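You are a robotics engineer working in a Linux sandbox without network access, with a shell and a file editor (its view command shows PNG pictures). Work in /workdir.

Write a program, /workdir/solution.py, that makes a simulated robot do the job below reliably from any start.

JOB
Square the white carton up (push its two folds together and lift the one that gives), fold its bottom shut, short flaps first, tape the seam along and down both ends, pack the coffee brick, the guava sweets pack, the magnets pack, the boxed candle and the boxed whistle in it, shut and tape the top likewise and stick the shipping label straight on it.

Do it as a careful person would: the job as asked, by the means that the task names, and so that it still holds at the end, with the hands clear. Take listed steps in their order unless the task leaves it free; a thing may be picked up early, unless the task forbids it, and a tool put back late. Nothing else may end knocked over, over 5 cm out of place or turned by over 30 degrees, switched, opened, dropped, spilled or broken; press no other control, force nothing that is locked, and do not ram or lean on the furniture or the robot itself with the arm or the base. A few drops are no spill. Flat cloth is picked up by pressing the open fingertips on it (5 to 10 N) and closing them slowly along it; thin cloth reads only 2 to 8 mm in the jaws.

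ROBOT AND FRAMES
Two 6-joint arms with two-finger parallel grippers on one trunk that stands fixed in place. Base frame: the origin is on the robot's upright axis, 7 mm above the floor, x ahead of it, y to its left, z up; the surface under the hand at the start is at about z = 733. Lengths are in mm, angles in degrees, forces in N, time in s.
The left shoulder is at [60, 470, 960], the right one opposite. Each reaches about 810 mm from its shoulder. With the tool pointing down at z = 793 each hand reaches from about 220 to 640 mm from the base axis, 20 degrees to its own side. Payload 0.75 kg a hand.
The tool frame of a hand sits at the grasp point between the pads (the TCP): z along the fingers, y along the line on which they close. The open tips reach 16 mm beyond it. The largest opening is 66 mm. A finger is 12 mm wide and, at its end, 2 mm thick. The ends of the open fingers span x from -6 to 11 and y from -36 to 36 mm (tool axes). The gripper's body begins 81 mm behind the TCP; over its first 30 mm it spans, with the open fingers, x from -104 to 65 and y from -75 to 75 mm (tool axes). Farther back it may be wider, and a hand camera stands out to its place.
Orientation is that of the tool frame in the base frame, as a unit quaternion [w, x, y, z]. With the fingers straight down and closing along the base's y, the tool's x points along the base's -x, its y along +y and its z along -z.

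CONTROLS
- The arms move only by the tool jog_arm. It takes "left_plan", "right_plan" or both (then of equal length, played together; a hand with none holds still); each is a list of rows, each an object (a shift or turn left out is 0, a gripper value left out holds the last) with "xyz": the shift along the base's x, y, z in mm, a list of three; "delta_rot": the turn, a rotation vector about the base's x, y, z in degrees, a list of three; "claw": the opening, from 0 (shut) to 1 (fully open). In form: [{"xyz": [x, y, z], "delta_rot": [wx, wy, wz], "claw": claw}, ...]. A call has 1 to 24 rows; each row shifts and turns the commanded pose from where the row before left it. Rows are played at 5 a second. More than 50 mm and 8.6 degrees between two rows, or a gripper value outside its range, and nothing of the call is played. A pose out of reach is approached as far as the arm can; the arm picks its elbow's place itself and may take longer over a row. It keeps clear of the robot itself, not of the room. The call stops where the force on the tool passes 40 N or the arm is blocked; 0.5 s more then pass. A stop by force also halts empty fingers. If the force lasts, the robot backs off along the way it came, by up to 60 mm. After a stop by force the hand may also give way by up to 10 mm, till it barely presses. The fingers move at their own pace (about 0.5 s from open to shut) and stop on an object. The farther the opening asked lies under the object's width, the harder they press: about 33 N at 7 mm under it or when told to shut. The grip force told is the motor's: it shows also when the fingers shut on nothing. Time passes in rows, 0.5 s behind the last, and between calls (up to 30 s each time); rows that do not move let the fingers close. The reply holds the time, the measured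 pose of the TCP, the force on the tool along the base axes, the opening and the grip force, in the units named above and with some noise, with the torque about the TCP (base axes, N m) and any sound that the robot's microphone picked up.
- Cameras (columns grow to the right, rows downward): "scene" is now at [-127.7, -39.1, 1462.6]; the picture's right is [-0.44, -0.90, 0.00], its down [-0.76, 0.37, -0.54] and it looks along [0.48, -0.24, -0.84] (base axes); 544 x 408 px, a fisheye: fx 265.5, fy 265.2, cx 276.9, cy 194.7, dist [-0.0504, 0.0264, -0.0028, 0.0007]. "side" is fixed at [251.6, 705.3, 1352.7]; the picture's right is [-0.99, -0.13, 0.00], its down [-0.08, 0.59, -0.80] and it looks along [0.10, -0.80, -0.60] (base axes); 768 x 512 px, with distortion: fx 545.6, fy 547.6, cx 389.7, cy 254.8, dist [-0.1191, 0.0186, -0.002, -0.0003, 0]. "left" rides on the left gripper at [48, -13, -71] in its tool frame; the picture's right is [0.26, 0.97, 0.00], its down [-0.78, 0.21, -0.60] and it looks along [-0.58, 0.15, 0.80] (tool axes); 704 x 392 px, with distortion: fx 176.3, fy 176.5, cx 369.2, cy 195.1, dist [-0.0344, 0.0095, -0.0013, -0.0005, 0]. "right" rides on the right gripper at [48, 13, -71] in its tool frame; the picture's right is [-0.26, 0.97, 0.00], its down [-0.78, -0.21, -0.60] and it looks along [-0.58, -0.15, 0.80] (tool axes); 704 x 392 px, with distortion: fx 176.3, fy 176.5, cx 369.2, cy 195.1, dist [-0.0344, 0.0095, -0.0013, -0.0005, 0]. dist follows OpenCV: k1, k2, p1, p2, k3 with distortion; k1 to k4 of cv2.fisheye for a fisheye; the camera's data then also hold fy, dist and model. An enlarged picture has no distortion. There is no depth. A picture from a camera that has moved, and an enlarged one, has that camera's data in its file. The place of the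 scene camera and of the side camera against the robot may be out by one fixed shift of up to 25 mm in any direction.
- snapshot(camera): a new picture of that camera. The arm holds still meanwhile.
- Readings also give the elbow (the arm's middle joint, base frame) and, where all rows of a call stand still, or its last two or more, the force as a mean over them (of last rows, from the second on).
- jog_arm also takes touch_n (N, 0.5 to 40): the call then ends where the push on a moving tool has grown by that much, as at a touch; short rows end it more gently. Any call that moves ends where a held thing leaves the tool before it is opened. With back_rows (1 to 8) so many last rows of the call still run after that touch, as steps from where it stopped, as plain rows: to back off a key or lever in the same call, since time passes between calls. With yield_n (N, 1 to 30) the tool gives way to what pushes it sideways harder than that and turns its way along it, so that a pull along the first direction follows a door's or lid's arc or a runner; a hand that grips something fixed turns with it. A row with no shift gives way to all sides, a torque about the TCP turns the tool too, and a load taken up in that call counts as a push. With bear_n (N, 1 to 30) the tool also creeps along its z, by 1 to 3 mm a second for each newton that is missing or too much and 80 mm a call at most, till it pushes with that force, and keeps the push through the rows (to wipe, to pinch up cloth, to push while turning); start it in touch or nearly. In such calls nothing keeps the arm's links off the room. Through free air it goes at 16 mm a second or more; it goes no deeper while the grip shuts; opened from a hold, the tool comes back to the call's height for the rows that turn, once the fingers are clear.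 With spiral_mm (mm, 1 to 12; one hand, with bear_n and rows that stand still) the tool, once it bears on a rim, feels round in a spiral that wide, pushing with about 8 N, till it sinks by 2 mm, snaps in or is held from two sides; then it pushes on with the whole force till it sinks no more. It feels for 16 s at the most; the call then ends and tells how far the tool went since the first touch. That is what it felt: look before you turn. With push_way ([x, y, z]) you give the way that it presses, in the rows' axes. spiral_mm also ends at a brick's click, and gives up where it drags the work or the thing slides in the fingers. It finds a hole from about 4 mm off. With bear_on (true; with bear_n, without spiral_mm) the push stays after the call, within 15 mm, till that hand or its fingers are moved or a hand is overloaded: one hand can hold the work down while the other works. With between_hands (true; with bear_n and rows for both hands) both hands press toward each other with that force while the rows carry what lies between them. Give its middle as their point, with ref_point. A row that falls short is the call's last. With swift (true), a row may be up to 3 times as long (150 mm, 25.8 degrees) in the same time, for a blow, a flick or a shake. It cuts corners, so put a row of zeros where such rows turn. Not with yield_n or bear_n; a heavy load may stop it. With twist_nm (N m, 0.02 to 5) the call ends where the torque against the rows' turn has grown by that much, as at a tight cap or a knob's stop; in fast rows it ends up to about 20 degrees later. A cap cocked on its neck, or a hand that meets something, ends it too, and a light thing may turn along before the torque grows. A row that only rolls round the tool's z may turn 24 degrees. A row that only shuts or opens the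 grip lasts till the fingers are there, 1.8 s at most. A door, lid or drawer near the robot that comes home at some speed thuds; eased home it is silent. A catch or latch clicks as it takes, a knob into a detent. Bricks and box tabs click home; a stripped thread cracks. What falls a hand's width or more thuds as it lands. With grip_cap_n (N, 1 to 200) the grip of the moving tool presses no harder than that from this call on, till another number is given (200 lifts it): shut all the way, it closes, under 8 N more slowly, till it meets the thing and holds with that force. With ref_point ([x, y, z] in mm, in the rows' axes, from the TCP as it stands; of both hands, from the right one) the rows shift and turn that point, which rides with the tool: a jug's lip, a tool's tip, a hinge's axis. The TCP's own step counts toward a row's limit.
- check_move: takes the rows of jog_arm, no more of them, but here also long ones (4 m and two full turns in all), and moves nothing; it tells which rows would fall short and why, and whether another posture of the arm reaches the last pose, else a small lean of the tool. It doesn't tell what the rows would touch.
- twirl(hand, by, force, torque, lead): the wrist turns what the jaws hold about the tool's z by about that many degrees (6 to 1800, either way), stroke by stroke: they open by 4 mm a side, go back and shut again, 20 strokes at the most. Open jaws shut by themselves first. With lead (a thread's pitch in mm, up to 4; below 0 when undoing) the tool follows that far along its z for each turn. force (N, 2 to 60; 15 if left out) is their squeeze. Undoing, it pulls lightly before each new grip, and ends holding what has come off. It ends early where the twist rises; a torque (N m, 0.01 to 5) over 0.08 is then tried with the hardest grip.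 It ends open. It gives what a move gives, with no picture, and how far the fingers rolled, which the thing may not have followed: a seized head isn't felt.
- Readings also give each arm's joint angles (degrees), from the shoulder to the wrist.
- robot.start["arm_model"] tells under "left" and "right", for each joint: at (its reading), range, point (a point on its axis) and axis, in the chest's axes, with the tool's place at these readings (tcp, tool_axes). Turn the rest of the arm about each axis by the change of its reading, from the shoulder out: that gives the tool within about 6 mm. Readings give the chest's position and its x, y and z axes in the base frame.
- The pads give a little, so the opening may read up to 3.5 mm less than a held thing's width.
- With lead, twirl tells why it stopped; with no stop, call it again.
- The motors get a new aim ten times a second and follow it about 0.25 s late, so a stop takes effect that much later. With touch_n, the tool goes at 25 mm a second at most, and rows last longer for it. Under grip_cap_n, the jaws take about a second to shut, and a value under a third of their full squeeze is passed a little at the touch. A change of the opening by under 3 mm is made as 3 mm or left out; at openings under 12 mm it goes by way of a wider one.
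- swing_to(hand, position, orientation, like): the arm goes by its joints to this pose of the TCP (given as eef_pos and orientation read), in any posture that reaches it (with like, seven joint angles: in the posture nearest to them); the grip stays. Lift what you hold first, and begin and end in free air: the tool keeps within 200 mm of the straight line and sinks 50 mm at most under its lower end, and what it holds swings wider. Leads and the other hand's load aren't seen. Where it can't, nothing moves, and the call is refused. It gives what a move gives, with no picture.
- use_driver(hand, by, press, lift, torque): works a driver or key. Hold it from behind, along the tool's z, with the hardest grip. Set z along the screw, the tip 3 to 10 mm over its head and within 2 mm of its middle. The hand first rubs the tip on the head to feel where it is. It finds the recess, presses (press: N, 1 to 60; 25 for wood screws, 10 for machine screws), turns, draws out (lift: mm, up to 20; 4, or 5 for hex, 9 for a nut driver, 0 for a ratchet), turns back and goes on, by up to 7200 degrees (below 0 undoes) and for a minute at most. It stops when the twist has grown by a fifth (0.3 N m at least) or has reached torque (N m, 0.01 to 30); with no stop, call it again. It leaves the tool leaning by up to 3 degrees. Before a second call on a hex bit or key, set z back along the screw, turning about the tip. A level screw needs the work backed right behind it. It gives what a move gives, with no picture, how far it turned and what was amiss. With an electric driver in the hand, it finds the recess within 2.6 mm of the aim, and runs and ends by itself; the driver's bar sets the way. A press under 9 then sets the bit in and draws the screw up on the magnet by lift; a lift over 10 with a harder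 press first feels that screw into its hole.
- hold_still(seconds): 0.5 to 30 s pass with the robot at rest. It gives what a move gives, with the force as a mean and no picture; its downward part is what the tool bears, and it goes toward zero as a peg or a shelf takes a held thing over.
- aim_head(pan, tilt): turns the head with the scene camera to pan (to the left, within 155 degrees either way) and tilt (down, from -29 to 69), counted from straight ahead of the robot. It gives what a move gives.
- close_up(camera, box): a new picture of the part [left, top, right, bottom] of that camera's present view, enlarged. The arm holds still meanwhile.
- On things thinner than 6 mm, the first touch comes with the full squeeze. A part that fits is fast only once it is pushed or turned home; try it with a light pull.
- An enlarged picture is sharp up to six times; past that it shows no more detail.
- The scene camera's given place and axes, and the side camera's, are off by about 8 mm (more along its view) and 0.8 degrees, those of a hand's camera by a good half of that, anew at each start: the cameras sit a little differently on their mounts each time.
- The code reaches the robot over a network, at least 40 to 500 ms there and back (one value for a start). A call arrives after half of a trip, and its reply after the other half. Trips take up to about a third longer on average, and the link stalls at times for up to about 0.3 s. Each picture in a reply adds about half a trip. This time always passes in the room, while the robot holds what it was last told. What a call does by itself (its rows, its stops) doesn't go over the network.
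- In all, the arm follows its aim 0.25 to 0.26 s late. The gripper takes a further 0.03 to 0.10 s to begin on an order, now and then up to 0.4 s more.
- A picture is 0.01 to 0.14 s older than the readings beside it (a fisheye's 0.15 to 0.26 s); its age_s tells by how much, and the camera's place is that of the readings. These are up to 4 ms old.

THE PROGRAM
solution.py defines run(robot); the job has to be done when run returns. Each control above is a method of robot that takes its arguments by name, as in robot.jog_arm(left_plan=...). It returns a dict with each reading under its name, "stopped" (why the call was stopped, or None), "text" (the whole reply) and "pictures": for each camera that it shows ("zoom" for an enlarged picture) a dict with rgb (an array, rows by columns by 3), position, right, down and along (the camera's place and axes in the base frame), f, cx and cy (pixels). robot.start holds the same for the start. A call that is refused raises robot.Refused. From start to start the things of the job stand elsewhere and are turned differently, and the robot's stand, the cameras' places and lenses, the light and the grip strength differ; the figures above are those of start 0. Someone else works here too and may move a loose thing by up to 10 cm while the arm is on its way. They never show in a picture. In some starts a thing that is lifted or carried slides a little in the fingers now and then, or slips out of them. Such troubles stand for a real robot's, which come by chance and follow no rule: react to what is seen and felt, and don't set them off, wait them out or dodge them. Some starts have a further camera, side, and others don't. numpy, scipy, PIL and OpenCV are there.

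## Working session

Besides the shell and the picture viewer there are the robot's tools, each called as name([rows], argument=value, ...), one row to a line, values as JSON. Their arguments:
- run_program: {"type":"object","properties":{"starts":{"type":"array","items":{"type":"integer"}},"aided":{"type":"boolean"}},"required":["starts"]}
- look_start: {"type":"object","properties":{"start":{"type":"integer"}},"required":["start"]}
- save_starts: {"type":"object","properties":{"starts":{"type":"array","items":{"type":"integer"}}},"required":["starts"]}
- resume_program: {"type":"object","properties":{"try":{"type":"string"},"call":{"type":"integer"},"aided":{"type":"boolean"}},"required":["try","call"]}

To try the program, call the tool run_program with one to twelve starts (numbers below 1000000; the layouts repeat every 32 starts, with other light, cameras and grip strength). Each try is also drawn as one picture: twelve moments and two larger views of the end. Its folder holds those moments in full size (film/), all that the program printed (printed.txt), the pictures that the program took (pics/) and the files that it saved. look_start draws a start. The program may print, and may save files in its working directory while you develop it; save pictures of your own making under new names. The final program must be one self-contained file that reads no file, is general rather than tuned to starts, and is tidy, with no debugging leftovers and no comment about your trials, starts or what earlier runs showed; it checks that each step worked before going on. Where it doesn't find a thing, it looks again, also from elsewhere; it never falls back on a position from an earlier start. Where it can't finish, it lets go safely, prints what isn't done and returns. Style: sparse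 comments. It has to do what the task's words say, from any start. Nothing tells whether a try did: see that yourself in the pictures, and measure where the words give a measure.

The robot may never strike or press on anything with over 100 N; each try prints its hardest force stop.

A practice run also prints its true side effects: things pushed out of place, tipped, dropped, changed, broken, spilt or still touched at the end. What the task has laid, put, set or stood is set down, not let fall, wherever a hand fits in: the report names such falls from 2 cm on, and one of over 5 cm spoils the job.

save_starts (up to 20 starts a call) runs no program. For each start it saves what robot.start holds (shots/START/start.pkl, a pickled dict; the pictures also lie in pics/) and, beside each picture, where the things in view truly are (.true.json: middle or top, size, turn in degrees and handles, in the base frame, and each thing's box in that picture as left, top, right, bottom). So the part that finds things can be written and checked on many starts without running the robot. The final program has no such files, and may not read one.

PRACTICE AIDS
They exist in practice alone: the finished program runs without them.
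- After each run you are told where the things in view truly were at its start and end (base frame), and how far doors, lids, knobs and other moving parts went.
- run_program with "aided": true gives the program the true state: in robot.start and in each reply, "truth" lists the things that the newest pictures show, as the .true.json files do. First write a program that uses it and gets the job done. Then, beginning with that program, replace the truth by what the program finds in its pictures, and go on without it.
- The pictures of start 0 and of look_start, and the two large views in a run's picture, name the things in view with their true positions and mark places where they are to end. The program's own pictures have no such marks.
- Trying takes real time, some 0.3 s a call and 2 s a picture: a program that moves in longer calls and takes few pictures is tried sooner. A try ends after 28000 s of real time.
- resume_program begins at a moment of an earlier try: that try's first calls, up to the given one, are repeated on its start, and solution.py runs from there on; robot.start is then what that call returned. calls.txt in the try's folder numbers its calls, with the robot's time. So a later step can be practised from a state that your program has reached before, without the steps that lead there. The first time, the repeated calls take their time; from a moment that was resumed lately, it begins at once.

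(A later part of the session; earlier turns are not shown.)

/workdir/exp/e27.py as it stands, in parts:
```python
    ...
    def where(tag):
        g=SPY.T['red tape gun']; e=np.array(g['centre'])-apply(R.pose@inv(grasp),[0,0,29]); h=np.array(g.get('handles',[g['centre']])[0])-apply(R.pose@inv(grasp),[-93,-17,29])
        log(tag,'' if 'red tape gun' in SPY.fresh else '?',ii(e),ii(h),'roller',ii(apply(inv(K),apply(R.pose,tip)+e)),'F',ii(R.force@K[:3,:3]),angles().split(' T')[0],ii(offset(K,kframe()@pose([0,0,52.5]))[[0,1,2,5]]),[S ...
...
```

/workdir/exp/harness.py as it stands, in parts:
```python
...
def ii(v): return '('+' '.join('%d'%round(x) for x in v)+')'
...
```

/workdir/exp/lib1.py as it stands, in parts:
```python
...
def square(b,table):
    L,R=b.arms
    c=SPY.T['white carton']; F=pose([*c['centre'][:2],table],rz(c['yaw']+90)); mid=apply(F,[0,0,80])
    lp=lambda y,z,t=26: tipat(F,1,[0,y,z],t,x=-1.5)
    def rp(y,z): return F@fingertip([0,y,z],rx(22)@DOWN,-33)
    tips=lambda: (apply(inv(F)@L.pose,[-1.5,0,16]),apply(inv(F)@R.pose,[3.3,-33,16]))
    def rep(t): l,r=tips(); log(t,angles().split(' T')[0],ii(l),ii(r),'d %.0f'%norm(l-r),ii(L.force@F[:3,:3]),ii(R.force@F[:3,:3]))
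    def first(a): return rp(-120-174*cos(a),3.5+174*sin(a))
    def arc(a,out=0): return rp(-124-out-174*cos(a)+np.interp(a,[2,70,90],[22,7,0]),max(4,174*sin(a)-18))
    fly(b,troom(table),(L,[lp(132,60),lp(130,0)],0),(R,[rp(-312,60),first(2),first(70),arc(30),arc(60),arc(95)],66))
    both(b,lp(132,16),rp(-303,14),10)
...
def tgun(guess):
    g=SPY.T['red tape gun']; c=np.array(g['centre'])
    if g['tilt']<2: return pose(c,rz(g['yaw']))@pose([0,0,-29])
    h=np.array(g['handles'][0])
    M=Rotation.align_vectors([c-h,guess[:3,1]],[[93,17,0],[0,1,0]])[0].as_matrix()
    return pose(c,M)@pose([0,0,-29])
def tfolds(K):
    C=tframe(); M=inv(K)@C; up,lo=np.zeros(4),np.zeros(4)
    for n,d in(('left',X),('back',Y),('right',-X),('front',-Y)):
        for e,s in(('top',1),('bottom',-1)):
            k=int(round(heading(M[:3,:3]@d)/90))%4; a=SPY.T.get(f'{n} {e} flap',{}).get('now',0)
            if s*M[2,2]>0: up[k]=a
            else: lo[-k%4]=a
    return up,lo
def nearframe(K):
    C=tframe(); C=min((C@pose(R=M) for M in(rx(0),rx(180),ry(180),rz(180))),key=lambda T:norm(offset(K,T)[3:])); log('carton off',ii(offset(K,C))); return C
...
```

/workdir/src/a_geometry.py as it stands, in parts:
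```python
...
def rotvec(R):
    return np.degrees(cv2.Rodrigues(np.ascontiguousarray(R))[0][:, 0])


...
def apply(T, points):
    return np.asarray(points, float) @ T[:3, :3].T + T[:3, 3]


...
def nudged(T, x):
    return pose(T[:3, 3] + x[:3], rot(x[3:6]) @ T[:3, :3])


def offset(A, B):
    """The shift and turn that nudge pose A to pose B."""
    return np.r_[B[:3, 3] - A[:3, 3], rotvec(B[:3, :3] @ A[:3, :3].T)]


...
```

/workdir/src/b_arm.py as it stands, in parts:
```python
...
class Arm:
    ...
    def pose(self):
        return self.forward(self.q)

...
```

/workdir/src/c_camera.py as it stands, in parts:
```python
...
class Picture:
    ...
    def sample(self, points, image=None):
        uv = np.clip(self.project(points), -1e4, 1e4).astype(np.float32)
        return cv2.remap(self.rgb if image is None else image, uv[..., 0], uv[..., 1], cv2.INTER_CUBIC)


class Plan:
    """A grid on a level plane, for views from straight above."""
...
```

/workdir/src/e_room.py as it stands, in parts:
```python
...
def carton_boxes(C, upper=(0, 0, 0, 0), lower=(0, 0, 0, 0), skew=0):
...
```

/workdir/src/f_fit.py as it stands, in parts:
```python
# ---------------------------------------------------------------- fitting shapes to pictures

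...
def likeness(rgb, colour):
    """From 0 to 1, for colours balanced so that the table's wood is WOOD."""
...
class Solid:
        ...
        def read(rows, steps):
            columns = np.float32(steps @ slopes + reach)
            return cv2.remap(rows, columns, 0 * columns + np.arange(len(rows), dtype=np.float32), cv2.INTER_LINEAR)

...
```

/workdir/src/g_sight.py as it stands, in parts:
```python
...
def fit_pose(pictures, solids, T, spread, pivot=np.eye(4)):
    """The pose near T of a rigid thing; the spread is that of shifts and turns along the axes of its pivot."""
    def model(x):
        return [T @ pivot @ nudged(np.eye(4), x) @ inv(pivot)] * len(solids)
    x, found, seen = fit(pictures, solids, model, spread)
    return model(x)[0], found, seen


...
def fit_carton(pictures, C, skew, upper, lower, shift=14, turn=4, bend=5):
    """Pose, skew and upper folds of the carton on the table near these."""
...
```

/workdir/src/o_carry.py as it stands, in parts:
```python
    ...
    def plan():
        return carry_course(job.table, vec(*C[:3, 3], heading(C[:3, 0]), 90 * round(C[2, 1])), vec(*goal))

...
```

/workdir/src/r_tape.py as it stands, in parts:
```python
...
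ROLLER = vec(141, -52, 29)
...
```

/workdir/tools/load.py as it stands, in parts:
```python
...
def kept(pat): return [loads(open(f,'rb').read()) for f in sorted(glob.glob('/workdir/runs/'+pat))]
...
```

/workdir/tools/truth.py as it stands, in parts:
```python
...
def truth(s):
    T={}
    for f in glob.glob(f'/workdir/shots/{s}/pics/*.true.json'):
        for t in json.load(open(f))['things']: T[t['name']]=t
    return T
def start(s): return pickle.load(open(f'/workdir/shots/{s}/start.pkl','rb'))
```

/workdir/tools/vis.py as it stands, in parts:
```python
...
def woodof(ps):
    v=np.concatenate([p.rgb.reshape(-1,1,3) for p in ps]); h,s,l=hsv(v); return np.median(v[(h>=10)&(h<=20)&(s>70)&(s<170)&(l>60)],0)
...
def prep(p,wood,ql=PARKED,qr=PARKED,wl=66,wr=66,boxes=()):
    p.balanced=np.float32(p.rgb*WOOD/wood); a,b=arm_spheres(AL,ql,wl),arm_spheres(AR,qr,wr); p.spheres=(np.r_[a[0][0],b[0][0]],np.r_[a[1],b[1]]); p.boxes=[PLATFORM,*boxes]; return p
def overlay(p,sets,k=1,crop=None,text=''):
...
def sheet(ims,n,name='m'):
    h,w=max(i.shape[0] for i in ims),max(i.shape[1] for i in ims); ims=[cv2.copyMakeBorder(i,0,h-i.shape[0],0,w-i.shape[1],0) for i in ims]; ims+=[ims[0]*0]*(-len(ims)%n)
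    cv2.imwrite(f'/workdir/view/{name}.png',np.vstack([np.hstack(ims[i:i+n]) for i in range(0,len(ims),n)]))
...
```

```bash
cd /workdir && cat src/s_pack.py src/t_label.py src/u_main.py; grep -n "class TJob" -A48 exp/lib1.py
```

```text
# ---------------------------------------------------------------- packing

SLOTS = {"coffee brick": (57, -37, 0), "guava sweets pack": (-55, -37, 0), "boxed candle": (55, 40, 0),
         "boxed whistle": (-40, 40, 0), "magnets pack": (55, -37, 36)}
GENTLE_GRIP = 12


def thing_grip(size, turn, pitch, along=0):
    """The tool in a thing's frame; the fingers close across its width."""
    height = TIP * cos(pitch) + 8 * abs(sin(pitch)) + size[2] / 3 - 1
    return pose([along * size[0], 0, height - size[2] / 2], rz(turn) @ ry(pitch) @ DOWN)


def opening_for(size):
    return min(OPENING, size[1] + 16)


def hold_thing(arm, grip, size):
    centres = [(x * (size[0] - size[1]) / 2, 0, 0) for x in (-1, 0, 1)]
    arm.held = np.c_[apply(inv(grip), centres), [norm(size[1:]) / 2] * 3]


def slot_pose(name, size, turn, lean):
    """A thing in the carton's frame, tipped toward the middle on its inner edge so that the hand fits in."""
    row = np.sign(SLOTS[name][1])
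    edge = SLOTS[name] + vec(0, -row * size[1] / 2, 1.5 * BOARD - HALF_HEIGHT + 1)
    return pose(edge, rx(row * lean)) @ pose(size * [0, row, 1] / 2, rz(turn))


def ways_to_grip(job, arm, place, size, boxes, *choices):
    return ranked(arm, lambda *c: from_above(place @ thing_grip(size, *c), 80), choices, boxes, opening_for(size),
                  touching=job.furniture()[:1])


def ways_into_carton(job, name, C):
    """For each arm and pitch of the grip with which a thing goes into its slot: the score and how it lies there."""
    size, boxes = job.things[name][1], carton_boxes(C)
    walls = [PLATFORM] + boxes[::3] + boxes[1::3]
    ways = {}
    for arm, pitch in itertools.product(job.body.arms, range(-30, 31, 10)):
        def way(*lie):
            return from_above(C @ slot_pose(name, size, *lie) @ thing_grip(size, 0, pitch), 200 - SLOTS[name][2])
        found = ranked(arm, way, [(0, 180), (16, 19)], walls, size[1] + 8)
        if found and found[0][0] > -9:
            ways[arm, pitch] = found[0]
    return ways


def packing_plan(job, name, place, ways, boxes):
    """Score, arm, grip, joints over the thing and lie in the slot, for a thing that lies at this place."""
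    plans = [(min(score - 6, fit) + 0.2 * fit, arm, grip, q, ((lie[0] + grip[0]) % 360, lie[1]))
             for (arm, pitch), (fit, lie, _) in ways.items()
             for score, grip, q in ways_to_grip(job, arm, place, job.things[name][1], boxes, (0, 180), [pitch]) if score > 0]
    return max(plans, key=lambda plan: plan[0], default=None)


def pick(job, name, arm, hold, q):
    body = job.body
    job.park(body.other(arm))
    job.fly((arm, q, opening_for(job.things[name][1])))
    place, size = job.see_thing(name, arm)
    grip = thing_grip(size, *hold)
    body.line(arm, shifted(place @ grip, size[2] * Z), step=15)
    body.settle(arm)
    body.line(arm, place @ grip, step=8)
    body.grip(arm, 0, grip_cap_n=GENTLE_GRIP)
    log("picked", name, arm.width, err(arm))
    if not size[1] - 9 < arm.width < size[1] + 4:
        raise Failed(f"the {name} is not in the fingers")
    hold_thing(arm, grip, size)
    body.line(arm, shifted(place @ grip, 80 * Z), step=15)
    return grip


def put(job, name, arm, grip, place, height):
    body, size = job.body, job.things[name][1]
    job.fly((arm, from_above(place @ grip, height), None), without=[name])
    body.settle(arm, within=2.5)
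    grip = job.see_held(name, arm, grip)
    body.line(arm, *from_above(shifted(place @ grip, 25 * Z), height - 25), step=15)
    body.line(arm, place @ grip, step=5, learn=False)
    body.grip(arm, size[1] + 8)
    arm.held = Arm.held
    job.things[name] = place, size
    body.line(arm, shifted(place @ grip, height * Z), step=15)
    trace_thing(job, name, place, arm)


def move_aside(job, name, C, ways, keep_free):
    """Sets a thing down outside these boxes where it can be packed from, or else nearer to the left hand."""
    left = job.body.left
    place, size = job.things[name]
    boxes = job.room(name)[1:]
    others = job.room("carton", name)[2:]
    later = [PLATFORM] + others + carton_boxes(C)
    grips = sorted([(score, arm, grip, q) for arm in job.body.arms for score, grip, q in
                    ways_to_grip(job, arm, place, size, boxes, (0, 180), range(-60, 61, 15), (0, -0.2, 0.2))],
                   key=lambda g: abs(g[2][1]) / 15 + 15 * abs(g[2][2]) - min(g[0], 8))
    grips = [g for arm in job.body.arms for g in [g for g in grips if g[1] is arm and g[0] > -3][:3]]

    def spots(xs, ys, z, boxes):
        found = []
        for x, y, turn in itertools.product(xs, ys, (0, -45, 45, 90)):
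            T = pose([x, y, z + size[2] / 2], rz(heading(vec(x, y, 0) - left.shoulder) + turn))
            rim = apply(T, (size + [10, 50, 0]) / 2 * list(itertools.product(np.linspace(-1, 1, 5), np.linspace(-1, 1, 5), [0])))
            room = min(gaps(rim, 0, boxes).min(), job.inland(rim[[0, 4, 20, 24]]))
            if room > 0:
                found.append((min(room, 15) - abs(turn) / 30 - norm(T[:2, 3] - [330, 420]) / 25, T))
        return [T for _, T in sorted(found, key=lambda f: -f[0])]

    on_table = spots(range(250, 620, 20), range(100, 560, 20), job.table, boxes + keep_free)
    ready = (T for T in on_table if packing_plan(job, name, T, ways, later))
    if job.skew > 75:
        x, y = job.carton[:2, 3]
        relays = spots([x - 30, x], y + np.arange(-60, 121, 30), job.table + 12, others)
    else:
        relays = spots(range(250, 620, 20), range(-200, 300, 20), job.table, boxes)
    relays = sorted(relays, key=lambda T: norm(T[:3, 3] - left.shoulder))
    relays = [T for T in relays if norm(T[:3, 3] - left.shoulder) < norm(place[:3, 3] - left.shoulder) - 40]
    for goal in itertools.chain(itertools.islice(ready, 12), relays):
        for (score, arm, hold, q), turn in itertools.product(grips, (0, 180)):
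            T = goal @ pose(R=rz(turn))
            if any(way[0] > 0 for way in ways_to_grip(job, arm, T, size, boxes, *[[c] for c in hold])):
                log("plan aside", name[:9], arm.name, hold, round(score), ii(place[:2, 3]), ii(T[:2, 3]))
                put(job, name, arm, pick(job, name, arm, hold, q), T, 80)
                job.see_thing(name, arm)
                return True
    return False


def make_room(job):
    """Moves the things that lie in the way of the work, or that no hand could take into the carton from there."""
    x, y, head = job.places["packing"]
    C = carton_pose(x, y, job.table + UPRIGHT, head)
    area = squaring_area(job, job.places["squaring"])
    area += [patch(job, job.places["work"], 300, 230), patch(job, job.places["packing"], 310, 290, (0, -10))]
    ways = {name: ways_into_carton(job, name, C) for name in SLOTS}

    def misplaced(name):
        later = job.room("carton", name)[1:] + carton_boxes(C)
        return distance_between(job.things[name], area) < 0 or not packing_plan(job, name, job.things[name][0], ways[name], later)

    for _ in range(12):
        names = sorted(SLOTS, key=lambda name: norm(job.things[name][0][:3, 3] - job.carton[:3, 3]))
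        if not any(misplaced(name) and move_aside(job, name, C, ways[name], area) for name in names):
            break
    log("plan left", [n for n in SLOTS if misplaced(n)])


def pack(job, name):
    C, size = job.carton, job.things[name][1]
    ways = ways_into_carton(job, name, C)
    for _ in range(3):
        plan = packing_plan(job, name, job.things[name][0], ways, job.room(name)[1:])
        if plan or not move_aside(job, name, C, ways, []):
            break
    if not plan:
        raise Failed(f"no hand can take the {name} to the carton")
    score, arm, hold, q, lie = plan
    log("plan", name[:9], arm.name[0], hold, round(score))
    grip = pick(job, name, arm, hold, q)
    put(job, name, arm, grip, job.see_carton() @ slot_pose(name, size, *lie), 200 - SLOTS[name][2])
    del job.things[name]
# ---------------------------------------------------------------- the label

LABEL_SPOT = vec(0, 36, 0)
LABEL_CHOICES = (0, 10, -10), (22, 30), (90, -90)


def label_pinch(label, head, pitch, roll):
    """The way to the label's overhanging end, and the way on which it peels off."""
    grip = label @ fingertip([-44, 0, 0], pointing(head, pitch, roll))
    return [backed(grip, 35), grip, shifted(backed(grip, 45), 75 * Z)]


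def labelling_place(job):
    """The nearest place for the carton that leaves the right hand its way to the label."""
    x, y = job.carton[:2, 3]
    places = [(x, y, heading(job.carton[:3, 0]))] + [(job.places["packing"][0] + 15, y, 100) for y in range(-80, 131, 30)]

    def room(place):
        boxes = job.room("carton", "feeder") + carton_boxes(moved_to(job.carton, place), job.upper, job.lower)
        ways = ranked(job.body.right, partial(label_pinch, job.label), LABEL_CHOICES, boxes, 30)
        return max([min(score, 12) - abs(choice[0]) / 3 for score, choice, _ in ways], default=-99) - place[1] / 100

    return max(places, key=room)


def stick_label(job):
    body, (left, right) = job.body, job.body.arms
    bring(job, slide_carton, labelling_place(job), 40)
    job.park(left)
    choice, q = easiest(right, partial(label_pinch, job.label), LABEL_CHOICES, job.room("feeder"), 30)
    job.fly((right, q, 30))
    before, grip, off = label_pinch(job.see_label(), *choice)
    body.line(right, before)
    body.settle(right)
    body.line(right, grip, step=6)
    body.settle(right)
    body.grip(right, 0, grip_cap_n=200)
    body.line(right, off, step=5, learn=False)
    grip = inv(job.label) @ grip
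    right.held = np.c_[apply(inv(grip), [(-15, 0, -15), (15, 0, -35)]), (42, 42)]

    def at(back, height):
        return job.lid @ pose(LABEL_SPOT + [back, 0, height]) @ grip

    job.fly((right, [at(16, 110), at(0, 5), at(-50, 10)], None))
    body.line(right, at(16, 85), step=10)
    body.settle(right)
    grip = job.see_held_label(grip)
    body.line(right, at(16, 80), step=6)
    body.settle(right)
    body.line(right, at(16, 55), at(9, 40), at(3, 20), at(0, 7), step=4, learn=False)
    right.held = Arm.held
    trace_label(job, "laid")

    def dab(x, z, *lean):
        return job.lid @ fingertip(LABEL_SPOT + [x, 0, z], pointing(*lean))

    def press(x):
        body.line(left, shifted(left.target, 12 * Z), dab(x, 12, *lean), dab(x, 0, *lean), step=7, learn=False)
        body.play(stroke(left, [dab(x, 0, *lean)] * 2, push=pushing(-8 * Z)))

    lean, q = easiest(left, lambda *lean: [dab(45, 40, *lean), dab(45, 0, *lean), dab(-48, 0, *lean)], [[180], (45, 55, 65)],
                      job.room("carton"), 44)
    job.fly((left, q, 44))
    press(45)
    press(22)
    body.line(right, at(0, 9), learn=False)
    body.grip(right, 8)
    body.line(right, at(-32, 10), step=4, learn=False)
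    body.line(right, at(-100, 80))
    for x in (0, -24, -48):
        press(x)
    body.line(left, shifted(left.target, 50 * Z))
    trace_label(job, "done")
# ---------------------------------------------------------------- the job


def open_carton(job):
    bring(job, slide_carton, job.places["squaring"], 16)
    square_up(job)


def shut_flaps(job):
    bring(job, drag_open_carton, job.places["work"], 14)
    fold_flaps(job)


def tape_seam(job):
    pick_gun(job)
    deepen_grip(job)
    return_gun(job, lay_tape(job))


def fill(job):
    bring(job, drag_open_carton, job.places["packing"], 35)
    for name in SLOTS:
        pack(job, name)


STEPS = [("room", make_room), ("square", open_carton), ("stand", stand_up), ("fold1", shut_flaps), ("tape1", tape_seam),
         ("flip", turn_over), ("pack", fill), ("fold2", shut_flaps), ("tape2", tape_seam), ("label", stick_label)]
103:class TJob(Job):
104-    def __init__(s,b,table):
105-        Job.__init__(s,b,table); s.note()
106-    def note(s):
107-        for n in NAMES:
108-            t=SPY.T.get(n)
109-            if t: s.things[n]=(pose(t['centre'],rz(t['yaw'])),vec(*t['size']))
110-        t=SPY.T['shipping label']
111-        if 'feeder' not in s.things: s.things['feeder']=(pose([*t['centre'][:2],s.table+37.5],rz(t['yaw']+90))@pose([14,0,0]),vec(144,120,75))
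112-    def see_gun(s,guess,arm=None):
113-        b=s.body; mid=apply(guess,[20,0,29]); P=[b.close_up('scene',box_corners([260]*3)+mid),b.snapshot((arm or b.right).name)]
114-        keep('gun',P,guess,b.left.q,b.right.q,b.left.width,b.right.width)
115-        if 'red tape gun' not in SPY.fresh: log('gun not seen'); return guess
116-        G=tgun(guess); d=inv(guess)@G; log('gun off (gun axes)',ii(d[:3,3]),ii(rotvec(d[:3,:3])),'tilt',SPY.T['red tape gun']['tilt'],'w',b.left.width,b.right.width); return G
117-    def see_thing(s,n,arm):
118-        b=s.body; P=[b.snapshot(arm.name)]; P.append(b.close_up(arm.name,box_corners([130,130,60])+s.things[n][0][:3,3])); keep('thing',P,n,s.things[n]); t=SPY.T[n]; T=pose(t['centre'],rz(t['yaw']))
119-        s.things[n]=(T,vec(*t['size'])); return s.things[n]
120-    def see_carton(s):
121-        b=s.body; P=[b.close_up('scene',box_corners([330,330,280])+(s.carton[:3,3] if s.carton is not None else kframe()[:3,3]))]
122-        keep('carton',P,s.carton,s.upper,s.lower,b.left.q,b.right.q,b.left.width,b.right.width)
123-        if SPY.fresh or s.carton is None: s.carton=kframe() if s.carton is None else nearframe(s.carton); s.upper,s.lower=tfolds(s.carton); log('carton',ii(s.carton[:3,3]),'h%.0f'%heading(s.carton[:3,0]),angles().split(' at')[0])
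124-        return s.carton
125-def trace_gun(job,grip):
126-    R=job.body.right; K=inv(job.lid); G=R.pose@inv(grip)
127-    log('aim',ii(apply(K@R.target@inv(grip),ROLLER)),'read',ii(apply(K@G,ROLLER)),'true' if 'red tape gun' in SPY.fresh else '?',ii(apply(K@tgun(G),ROLLER)),'F',ii(K[:3,:3]@R.force),R.width,ii(offset(job.carton,kframe())[[0,1,5]]))
128-def trace_thing(job,n,place,arm):
129-    t=SPY.T[n]; log(n,'' if n in SPY.fresh else '?','in K',ii(apply(inv(job.carton),t['centre'])),'want',ii(apply(inv(job.carton),place[:3,3])),'yaw',wrap(t['yaw']-heading(job.carton[:3,0]),180),'tilt',t['tilt'],'e',ii(err(arm)),arm.width,'carton',ii(offset(job.carton,kframe())[[0,1,5]]))
130-def trace_flaps(job,t):
131-    L,R=job.body.arms; log(t,angles().split(' at')[0],ii(offset(job.carton,kframe())[[0,1,2,5]]),'e',ii(err(L)[:3]),ii(err(R)[:3]),'F',ii(L.force),ii(R.force),L.width,R.width)
132-def trace_label(job,t):
133-    b=job.body; L,R=b.arms; l=SPY.T['shipping label']; K=inv(job.lid); log(t,'' if 'shipping label' in SPY.fresh else '?',apply(K,l['centre']),'yaw %.0f'%wrap(l['yaw']+90-heading(job.lid[:3,0]),180),'tilt',l['tilt'],vec(*l['foot_top_z'])-job.lid[2,3],'tips',ii(apply(K@L.pose,[3,0,16])),ii(apply(K@R.pose,[3,0,16])),'F',ii(L.force),ii(R.force),R.width,{k:v for k,v in l.items() if k not in('name','centre','size','yaw','tilt','foot_top_z')})
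```

```bash
cd /workdir && cat > /tmp/u.py <<'E'
exec(open('/workdir/tools/vis.py').read())
P={}
for s in range(32):
    for k,t in truth(s).items():
        if k in THINGS or k in('red tape gun','shipping label','white carton') or 'leaf' in k or 'sheet' in k: P.setdefault(k if k not in THINGS else 'things',[]).append([*t['centre'][:2],t['yaw']])
for k,v in P.items(): print(k,np.min(v,0),np.max(v,0))
print(list(truth(0)))
ims=[]
for s in range(0,32,3):
    st=start(s); p=Picture(st['pictures']['scene']); w=woodof([p]); prep(p,w); plan=Plan(741,(0,-1000),(1100,800),5)
    v=p.sample(plan.points); m=p.sample(plan.points,likeness(p.balanced,'wood'))
    ims.append(np.vstack([v[::-1,::-1,::-1],np.uint8(np.clip(m,0,1)*255)[::-1,::-1,None].repeat(3,2)]))
sheet(ims[:10],5)
E
python3 /tmp/u.py
```

```text
white carton [ 293. -211. -113.] [438. 127. -62.]
things [ 221. -272. -180.] [672. 463. 179.]
shipping label [ 441. -425. -127.] [739. -91. -63.]
red tape gun [ 415. -524.  -12.] [ 560. -307.   20.]
leaflet [807. 215. -87.] [807. 215. -87.]
['white carton', 'coffee brick', 'white carton inside', 'guava sweets pack', 'magnets pack', 'boxed candle', 'boxed whistle', 'shipping label', 'white carton back wall', 'white carton back bottom flap', 'white carton left bottom flap', 'white carton front bottom flap', 'white carton left wall', 'white carton back top flap', 'white carton front top flap', 'white carton left top flap']
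```

View /workdir/view/m.png

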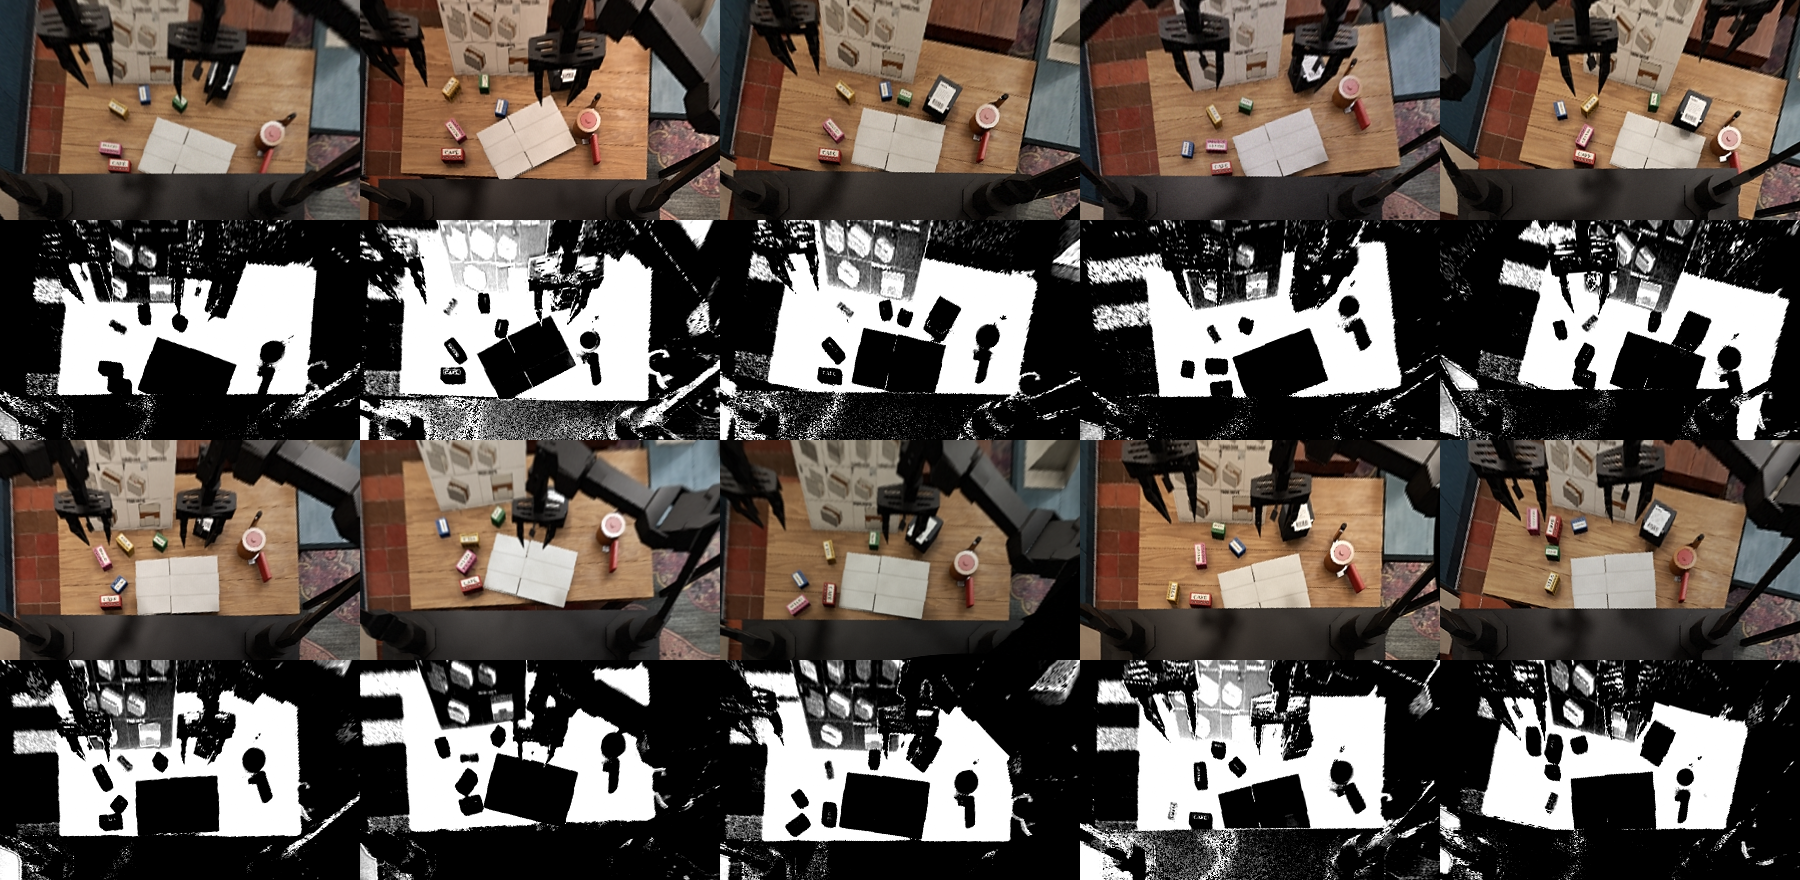

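```bash
cd /workdir && ls runs/07[7-9]*/kp* runs/08*/kp* | awk -F/ '{printf "%s:%s ",substr($2,1,3),substr($3,4)}' | sed 's/.pkl//g'; echo; grep -n "^def tgun" -A12 exp/lib1.py; grep -n "^def nearframe" -A9 exp/lib1.py;  cat > /tmp/g.py <<'E'
exec(open('/workdir/tools/vis.py').read())
class S: pass
SPY=S()
(sc,table),_=kept('047_start22/kp_*scenes*')[0]; w=woodof(sc); ims=[]
for (P,guess,ql,qr,wl,wr),T in kept('080*/kp_*gun*'):
    SPY.T=T; p=prep(P[0],w,ql,qr,wl,wr); t0=time.time()
    G,f,n=fit_pose([p],GUN_SOLIDS,guess,(6,6,6,3,6,4),pose([-50,-17,25]))
    if 'red tape gun' in T:
        Gt=tgun(G); print(f,n,'guess',ii(apply(guess,ROLLER)-apply(Gt,ROLLER)),'fit roller',ii(apply(G,ROLLER)-apply(Gt,ROLLER)),'centre',ii(G[:3,3]-Gt[:3,3]),'rot',ii(rotvec(Gt[:3,:3].T@G[:3,:3])),'%.2fs'%(time.time()-t0))
    ims.append(cv2.resize(overlay(p,[(GUN_SOLIDS,[G]*5)]),None,fx=.8,fy=.8,interpolation=cv2.INTER_AREA))
sheet(ims[:8],4)
E
python3 /tmp/g.py
```

```text
077:0119_carton 077:0122_carton 077:0124_gun 077:0139_gun 077:0148_gun 077:0165_carton 077:0172_gun 077:0182_gun 077:0198_gun 077:0210_gun 077:0214_gun 077:0218_gun 077:0223_carton 078:0234_carton 078:0245_carton 078:0249_thing 078:0265_thing 078:0283_thing 078:0303_thing 078:0319_carton 079:0328_carton 079:0330_carton 079:0363_carton 079:0367_gun 079:0385_gun 079:0393_gun 080:0330_carton 080:0334_carton 080:0366_carton 080:0370_gun 080:0387_gun 080:0396_gun 080:0413_carton 080:0418_gun 080:0424_gun 080:0440_gun 080:0450_gun 080:0454_gun 080:0458_gun 080:0464_carton 081:0473_label 082:0487_carton 082:0494_label 082:0514_carton 
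87:def tgun(guess):
88-    g=SPY.T['red tape gun']; c=np.array(g['centre'])
89-    if g['tilt']<2: return pose(c,rz(g['yaw']))@pose([0,0,-29])
90-    h=np.array(g['handles'][0])
91-    M=Rotation.align_vectors([c-h,guess[:3,1]],[[93,17,0],[0,1,0]])[0].as_matrix()
92-    return pose(c,M)@pose([0,0,-29])
93-def tfolds(K):
94-    C=tframe(); M=inv(K)@C; up,lo=np.zeros(4),np.zeros(4)
95-    for n,d in(('left',X),('back',Y),('right',-X),('front',-Y)):
96-        for e,s in(('top',1),('bottom',-1)):
97-            k=int(round(heading(M[:3,:3]@d)/90))%4; a=SPY.T.get(f'{n} {e} flap',{}).get('now',0)
98-            if s*M[2,2]>0: up[k]=a
99-            else: lo[-k%4]=a
101:def nearframe(K):
102-    C=tframe(); C=min((C@pose(R=M) for M in(rx(0),rx(180),ry(180),rz(180))),key=lambda T:norm(offset(K,T)[3:])); log('carton off',ii(offset(K,C))); return C
103-class TJob(Job):
104-    def __init__(s,b,table):
105-        Job.__init__(s,b,table); s.note()
106-    def note(s):
107-        for n in NAMES:
108-            t=SPY.T.get(n)
109-            if t: s.things[n]=(pose(t['centre'],rz(t['yaw'])),vec(*t['size']))
110-        t=SPY.T['shipping label']
104 123 guess (-7 24 17) fit roller (-5 6 4) centre (-9 2 7) rot (0 1 2) 0.04s
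99 126 guess (-5 0 0) fit roller (-3 5 2) centre (-5 3 3) rot (0 1 1) 0.03s
110 122 guess (2 10 4) fit roller (6 8 1) centre (6 8 1) rot (0 0 0) 0.03s
81 102 guess (-2 -2 3) fit roller (4 3 1) centre (4 6 2) rot (0 0 1) 0.02s
117 143 guess (-2 1 4) fit roller (1 4 2) centre (-2 3 3) rot (0 1 0) 0.04s
26 106 guess (27 48 98) fit roller (25 32 95) centre (20 12 24) rot (-1 -30 -2) 0.03s
93 112 guess (10 20 7) fit roller (11 11 -4) centre (10 9 -2) rot (0 1 1) 0.03s
132 152 guess (8 15 0) fit roller (10 13 -3) centre (9 10 0) rot (0 1 1) 0.03s
```

View /workdir/view/m.png

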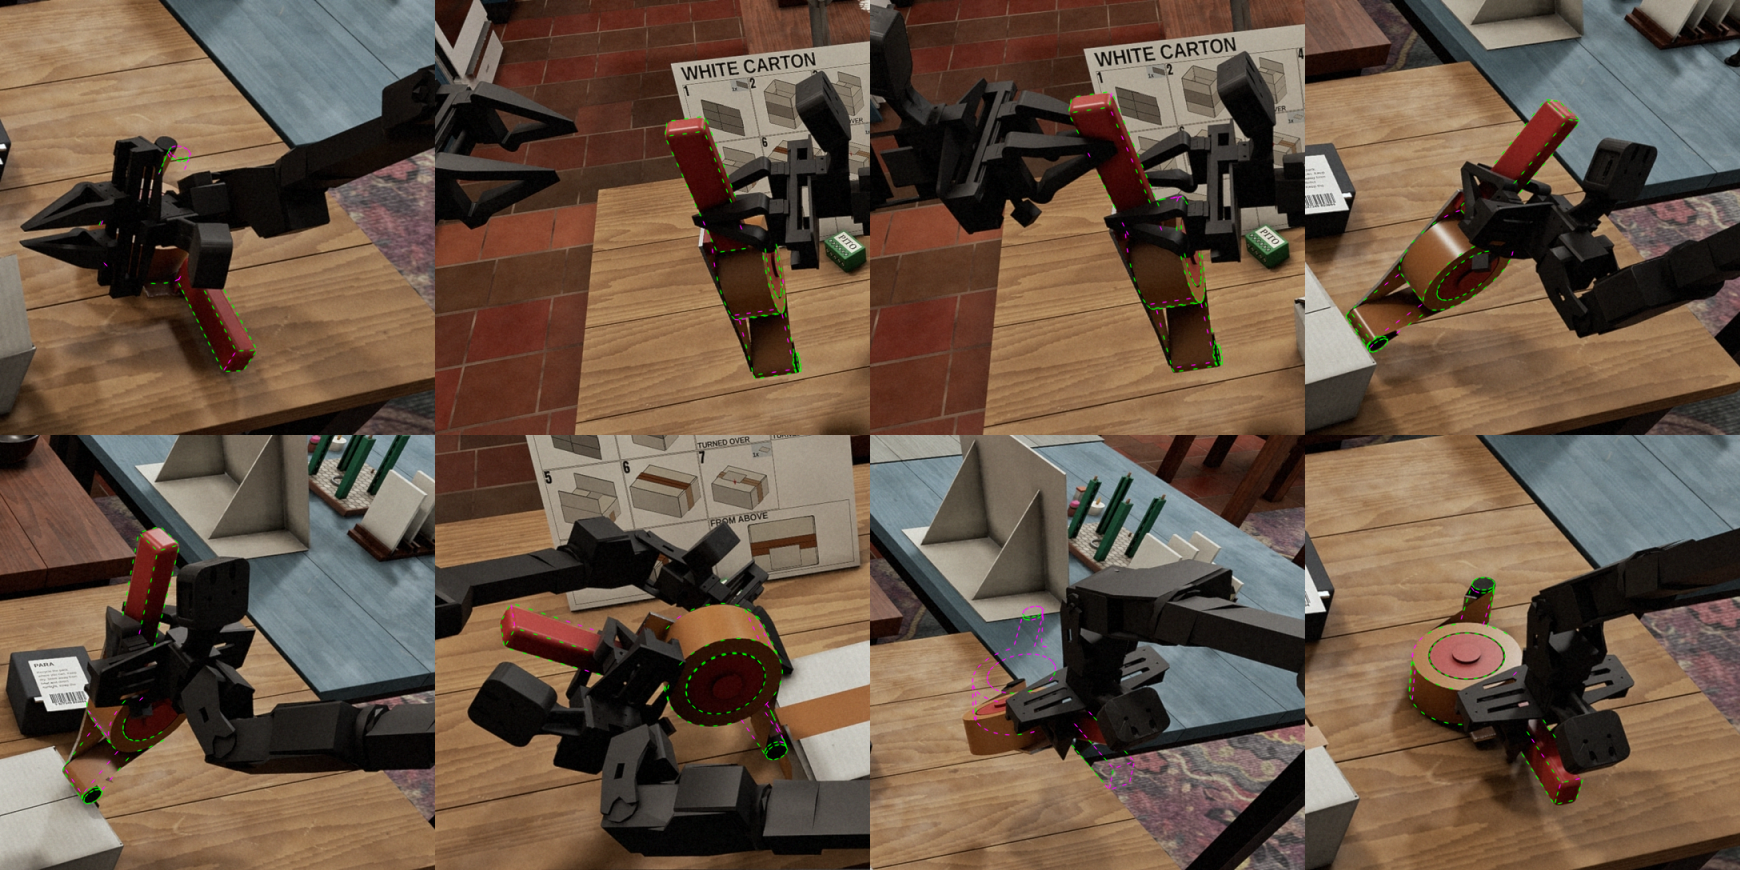

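```bash
cd /workdir && cat > /tmp/g.py <<'E'
exec(open('/workdir/tools/vis.py').read())
class S: n=t=0
SPY=S()
(sc,table),_=kept('047_start22/kp_*scenes*')[0]; w=woodof(sc); ims=[]; rnd=np.random.default_rng(1)
for (P,C,up,lo,ql,qr,wl,wr),T in kept('07[78]*/kp_*carton*')+kept('080*/kp_*carton*'):
    SPY.T=T; SPY.fresh=set(T); p=prep(P[0],w,ql,qr,wl,wr); t0=time.time()
    if C is None: continue
    T.setdefault('right wall',{'now':90,'centre':[0,0,0]})
    K=nearframe(C); ut,lt=tfolds(K)
    C1,sk,u,f,n=fit_carton([p],nudged(K,rnd.normal(size=6)*[12,12,0,0,0,3]),1,np.where(ut>5,ut+rnd.normal(size=4)*10,0) if ut.min()<85 else np.full(4,90.),np.round(lt/45)*45,bend=12)
    print(f,n,ii(offset(K,C1)),'skew %.1f'%sk,ii(u),ii(ut),'%.2f'%(time.time()-t0))
    ims.append(cv2.resize(overlay(p,[(CARTON_SOLIDS,[b[0] for b in carton_boxes(C1,u,np.round(lt/45)*45,sk)])]),None,fx=.7,fy=.7,interpolation=cv2.INTER_AREA))
sheet(ims[:12],4)
E
python3 /tmp/g.py
```

```text
143 177 (4 5 -2 0 0 1) skew 3.3 (87 50 92 51) (89 49 89 50) 0.12
100 135 (4 6 -1 0 0 2) skew 3.5 (90 90 90 90) (90 90 90 90) 0.13
106 204 (5 5 0 0 0 2) skew 3.4 (0 100 66 0) (0 90 90 0) 0.06
75 121 (-1 5 -1 0 0 2) skew 1.6 (88 0 96 97) (90 0 90 90) 0.06
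37 97 (12 -33 0 0 0 -6) skew 3.3 (0 0 0 0) (1 0 1 0) 0.04
53 113 (16 -23 0 0 0 1) skew 0.3 (0 0 0 0) (1 0 0 0) 0.04
97 162 (5 5 0 0 0 2) skew -0.5 (1 0 0 0) (1 0 0 0) 0.05
126 187 (3 5 0 0 0 3) skew -0.0 (36 0 41 0) (37 0 41 0) 0.06
101 183 (3 6 -1 0 0 1) skew -0.3 (82 43 98 47) (89 45 89 46) 0.06
92 166 (3 5 -1 0 0 2) skew -0.3 (89 89 0 89) (90 90 0 90) 0.06
76 190 (3 5 -1 0 0 3) skew -0.0 (0 97 102 0) (0 90 90 0) 0.06
```

View /workdir/view/m.png

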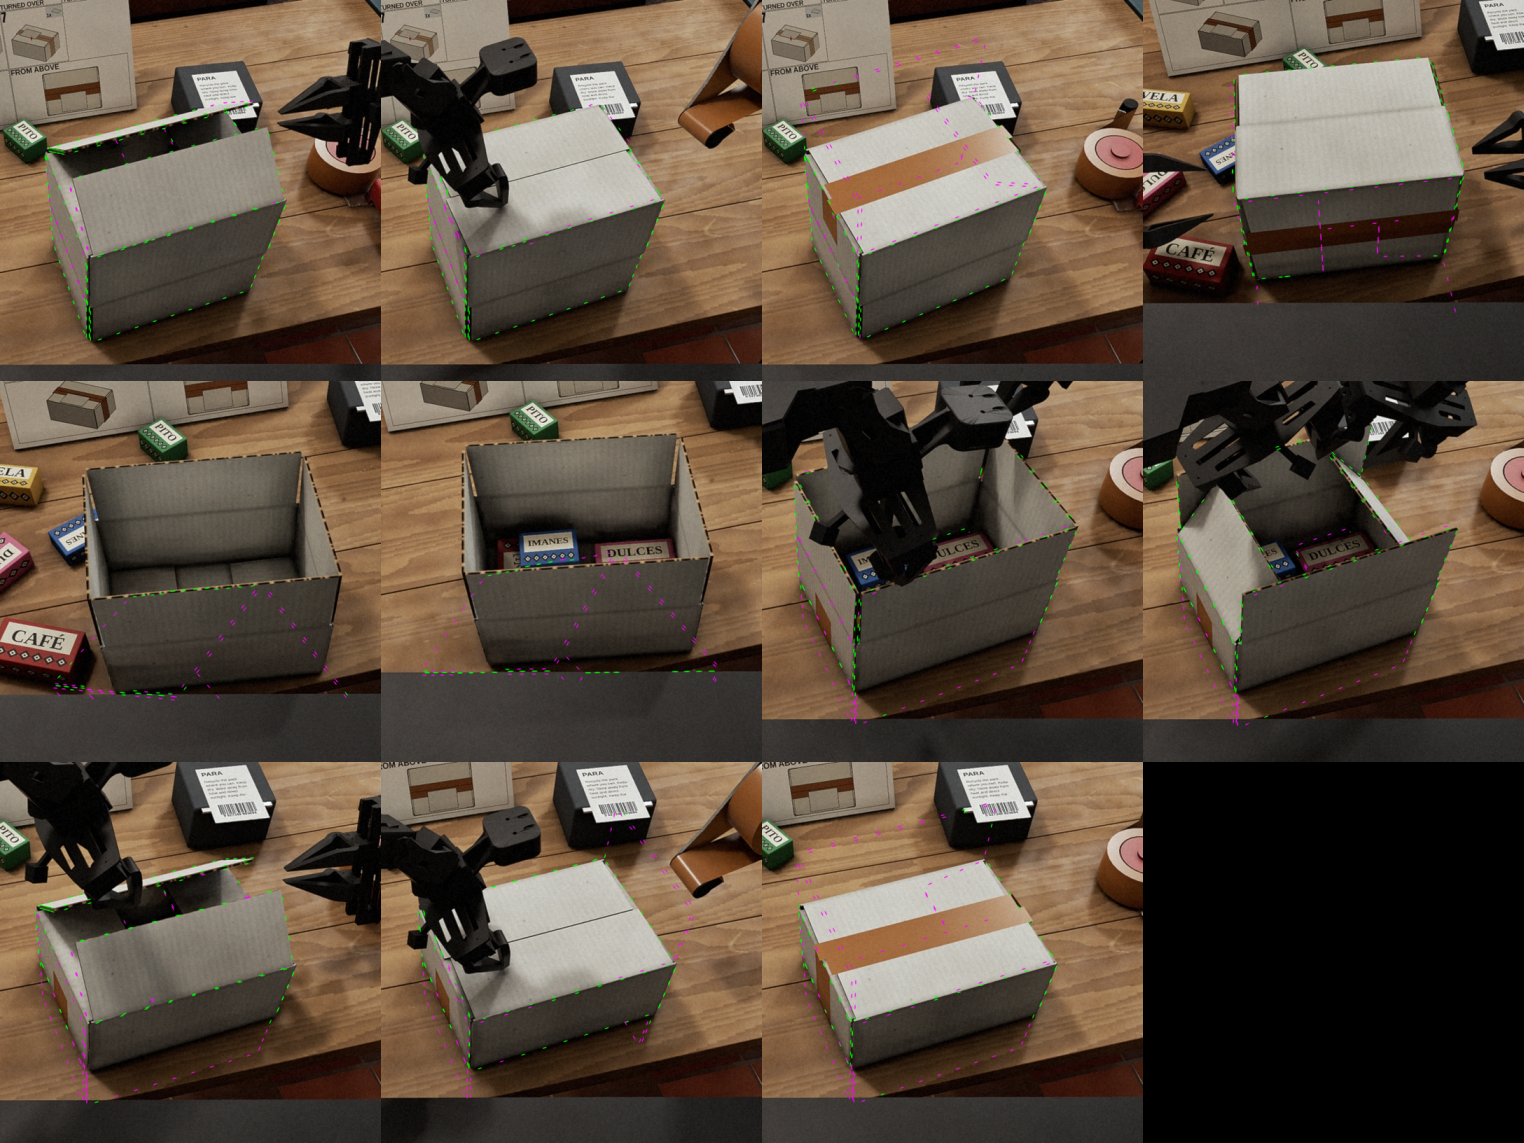

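```bash
cd /workdir && df -h /workdir | tail -1; cat > /tmp/g.py <<'E'
exec(open('/workdir/tools/vis.py').read())
ims=[]
for a,T in kept('081*/kp_*label*')+kept('082*/kp_*label*'):
    print([type(x).__name__ for x in a], T.get('shipping label'))
    for p in a[0]: ims.append(cv2.resize(p.rgb[...,::-1],None,fx=.7,fy=.7,interpolation=cv2.INTER_AREA)); print(p.rgb.shape,p.eye)
for a,T in kept('078*/kp_*thing*')[:2]: ims.append(cv2.resize(a[0][0].rgb[...,::-1],None,fx=.7,fy=.7,interpolation=cv2.INTER_AREA))
sheet(ims,3)
E
python3 /tmp/g.py; cat exp/e39.py | head -8 | cut -c1-400
```

```text
/dev/vda        252G  2.7G   79G   4% /
['list'] {'name': 'shipping label', 'centre': [666.0, -241.0, 811.0], 'size': [76.0, 114.0, 0.0], 'yaw': -82.0, 'tilt': 0, 'foot_top_z': [810.0, 812.0]}
(392, 704, 3) [ 504.91 -217.87  867.73]
(544, 544, 3) [-130.93  -27.57 1454.3 ]
['list'] {'name': 'shipping label', 'centre': [317.0, -132.0, 880.0], 'size': [76.0, 114.0, 0.0], 'yaw': 21.0, 'tilt': 37, 'foot_top_z': [849.0, 912.0]}
(392, 704, 3) [ 331.72 -248.97  954.94]
(544, 544, 3) [-130.93  -27.57 1454.3 ]
def main(robot,st):
    b,job,c=st; L,R=b.arms; job.see_carton(); E=job.lid@pose([0,44,0]); mid=E[:3,3]
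    g=lambda x,z,p=22: E@fingertip([x,0,z],pointing(0,p,c[2]))
    l=lambda x,y,z,*c: E@fingertip([x,y,z],pointing(*c))
    job.fly((R,[g(-26,110),g(-44,3),g(-90,10)],None)); b.line(R,g(-26,70),step=10); b.settle(R); trace_label(job,'over'); shot(b,'o','scene',mid,300)
    keep('label',[b.snapshot('right'),b.close_up('scene',box_corners([260]*3)+mid)])
    for x,z in((-26,55),(-35,40),(-41,20),(-44,4)):
        b.line(R,g(x,z),step=4,learn=False); trace_label(job,'down')
```

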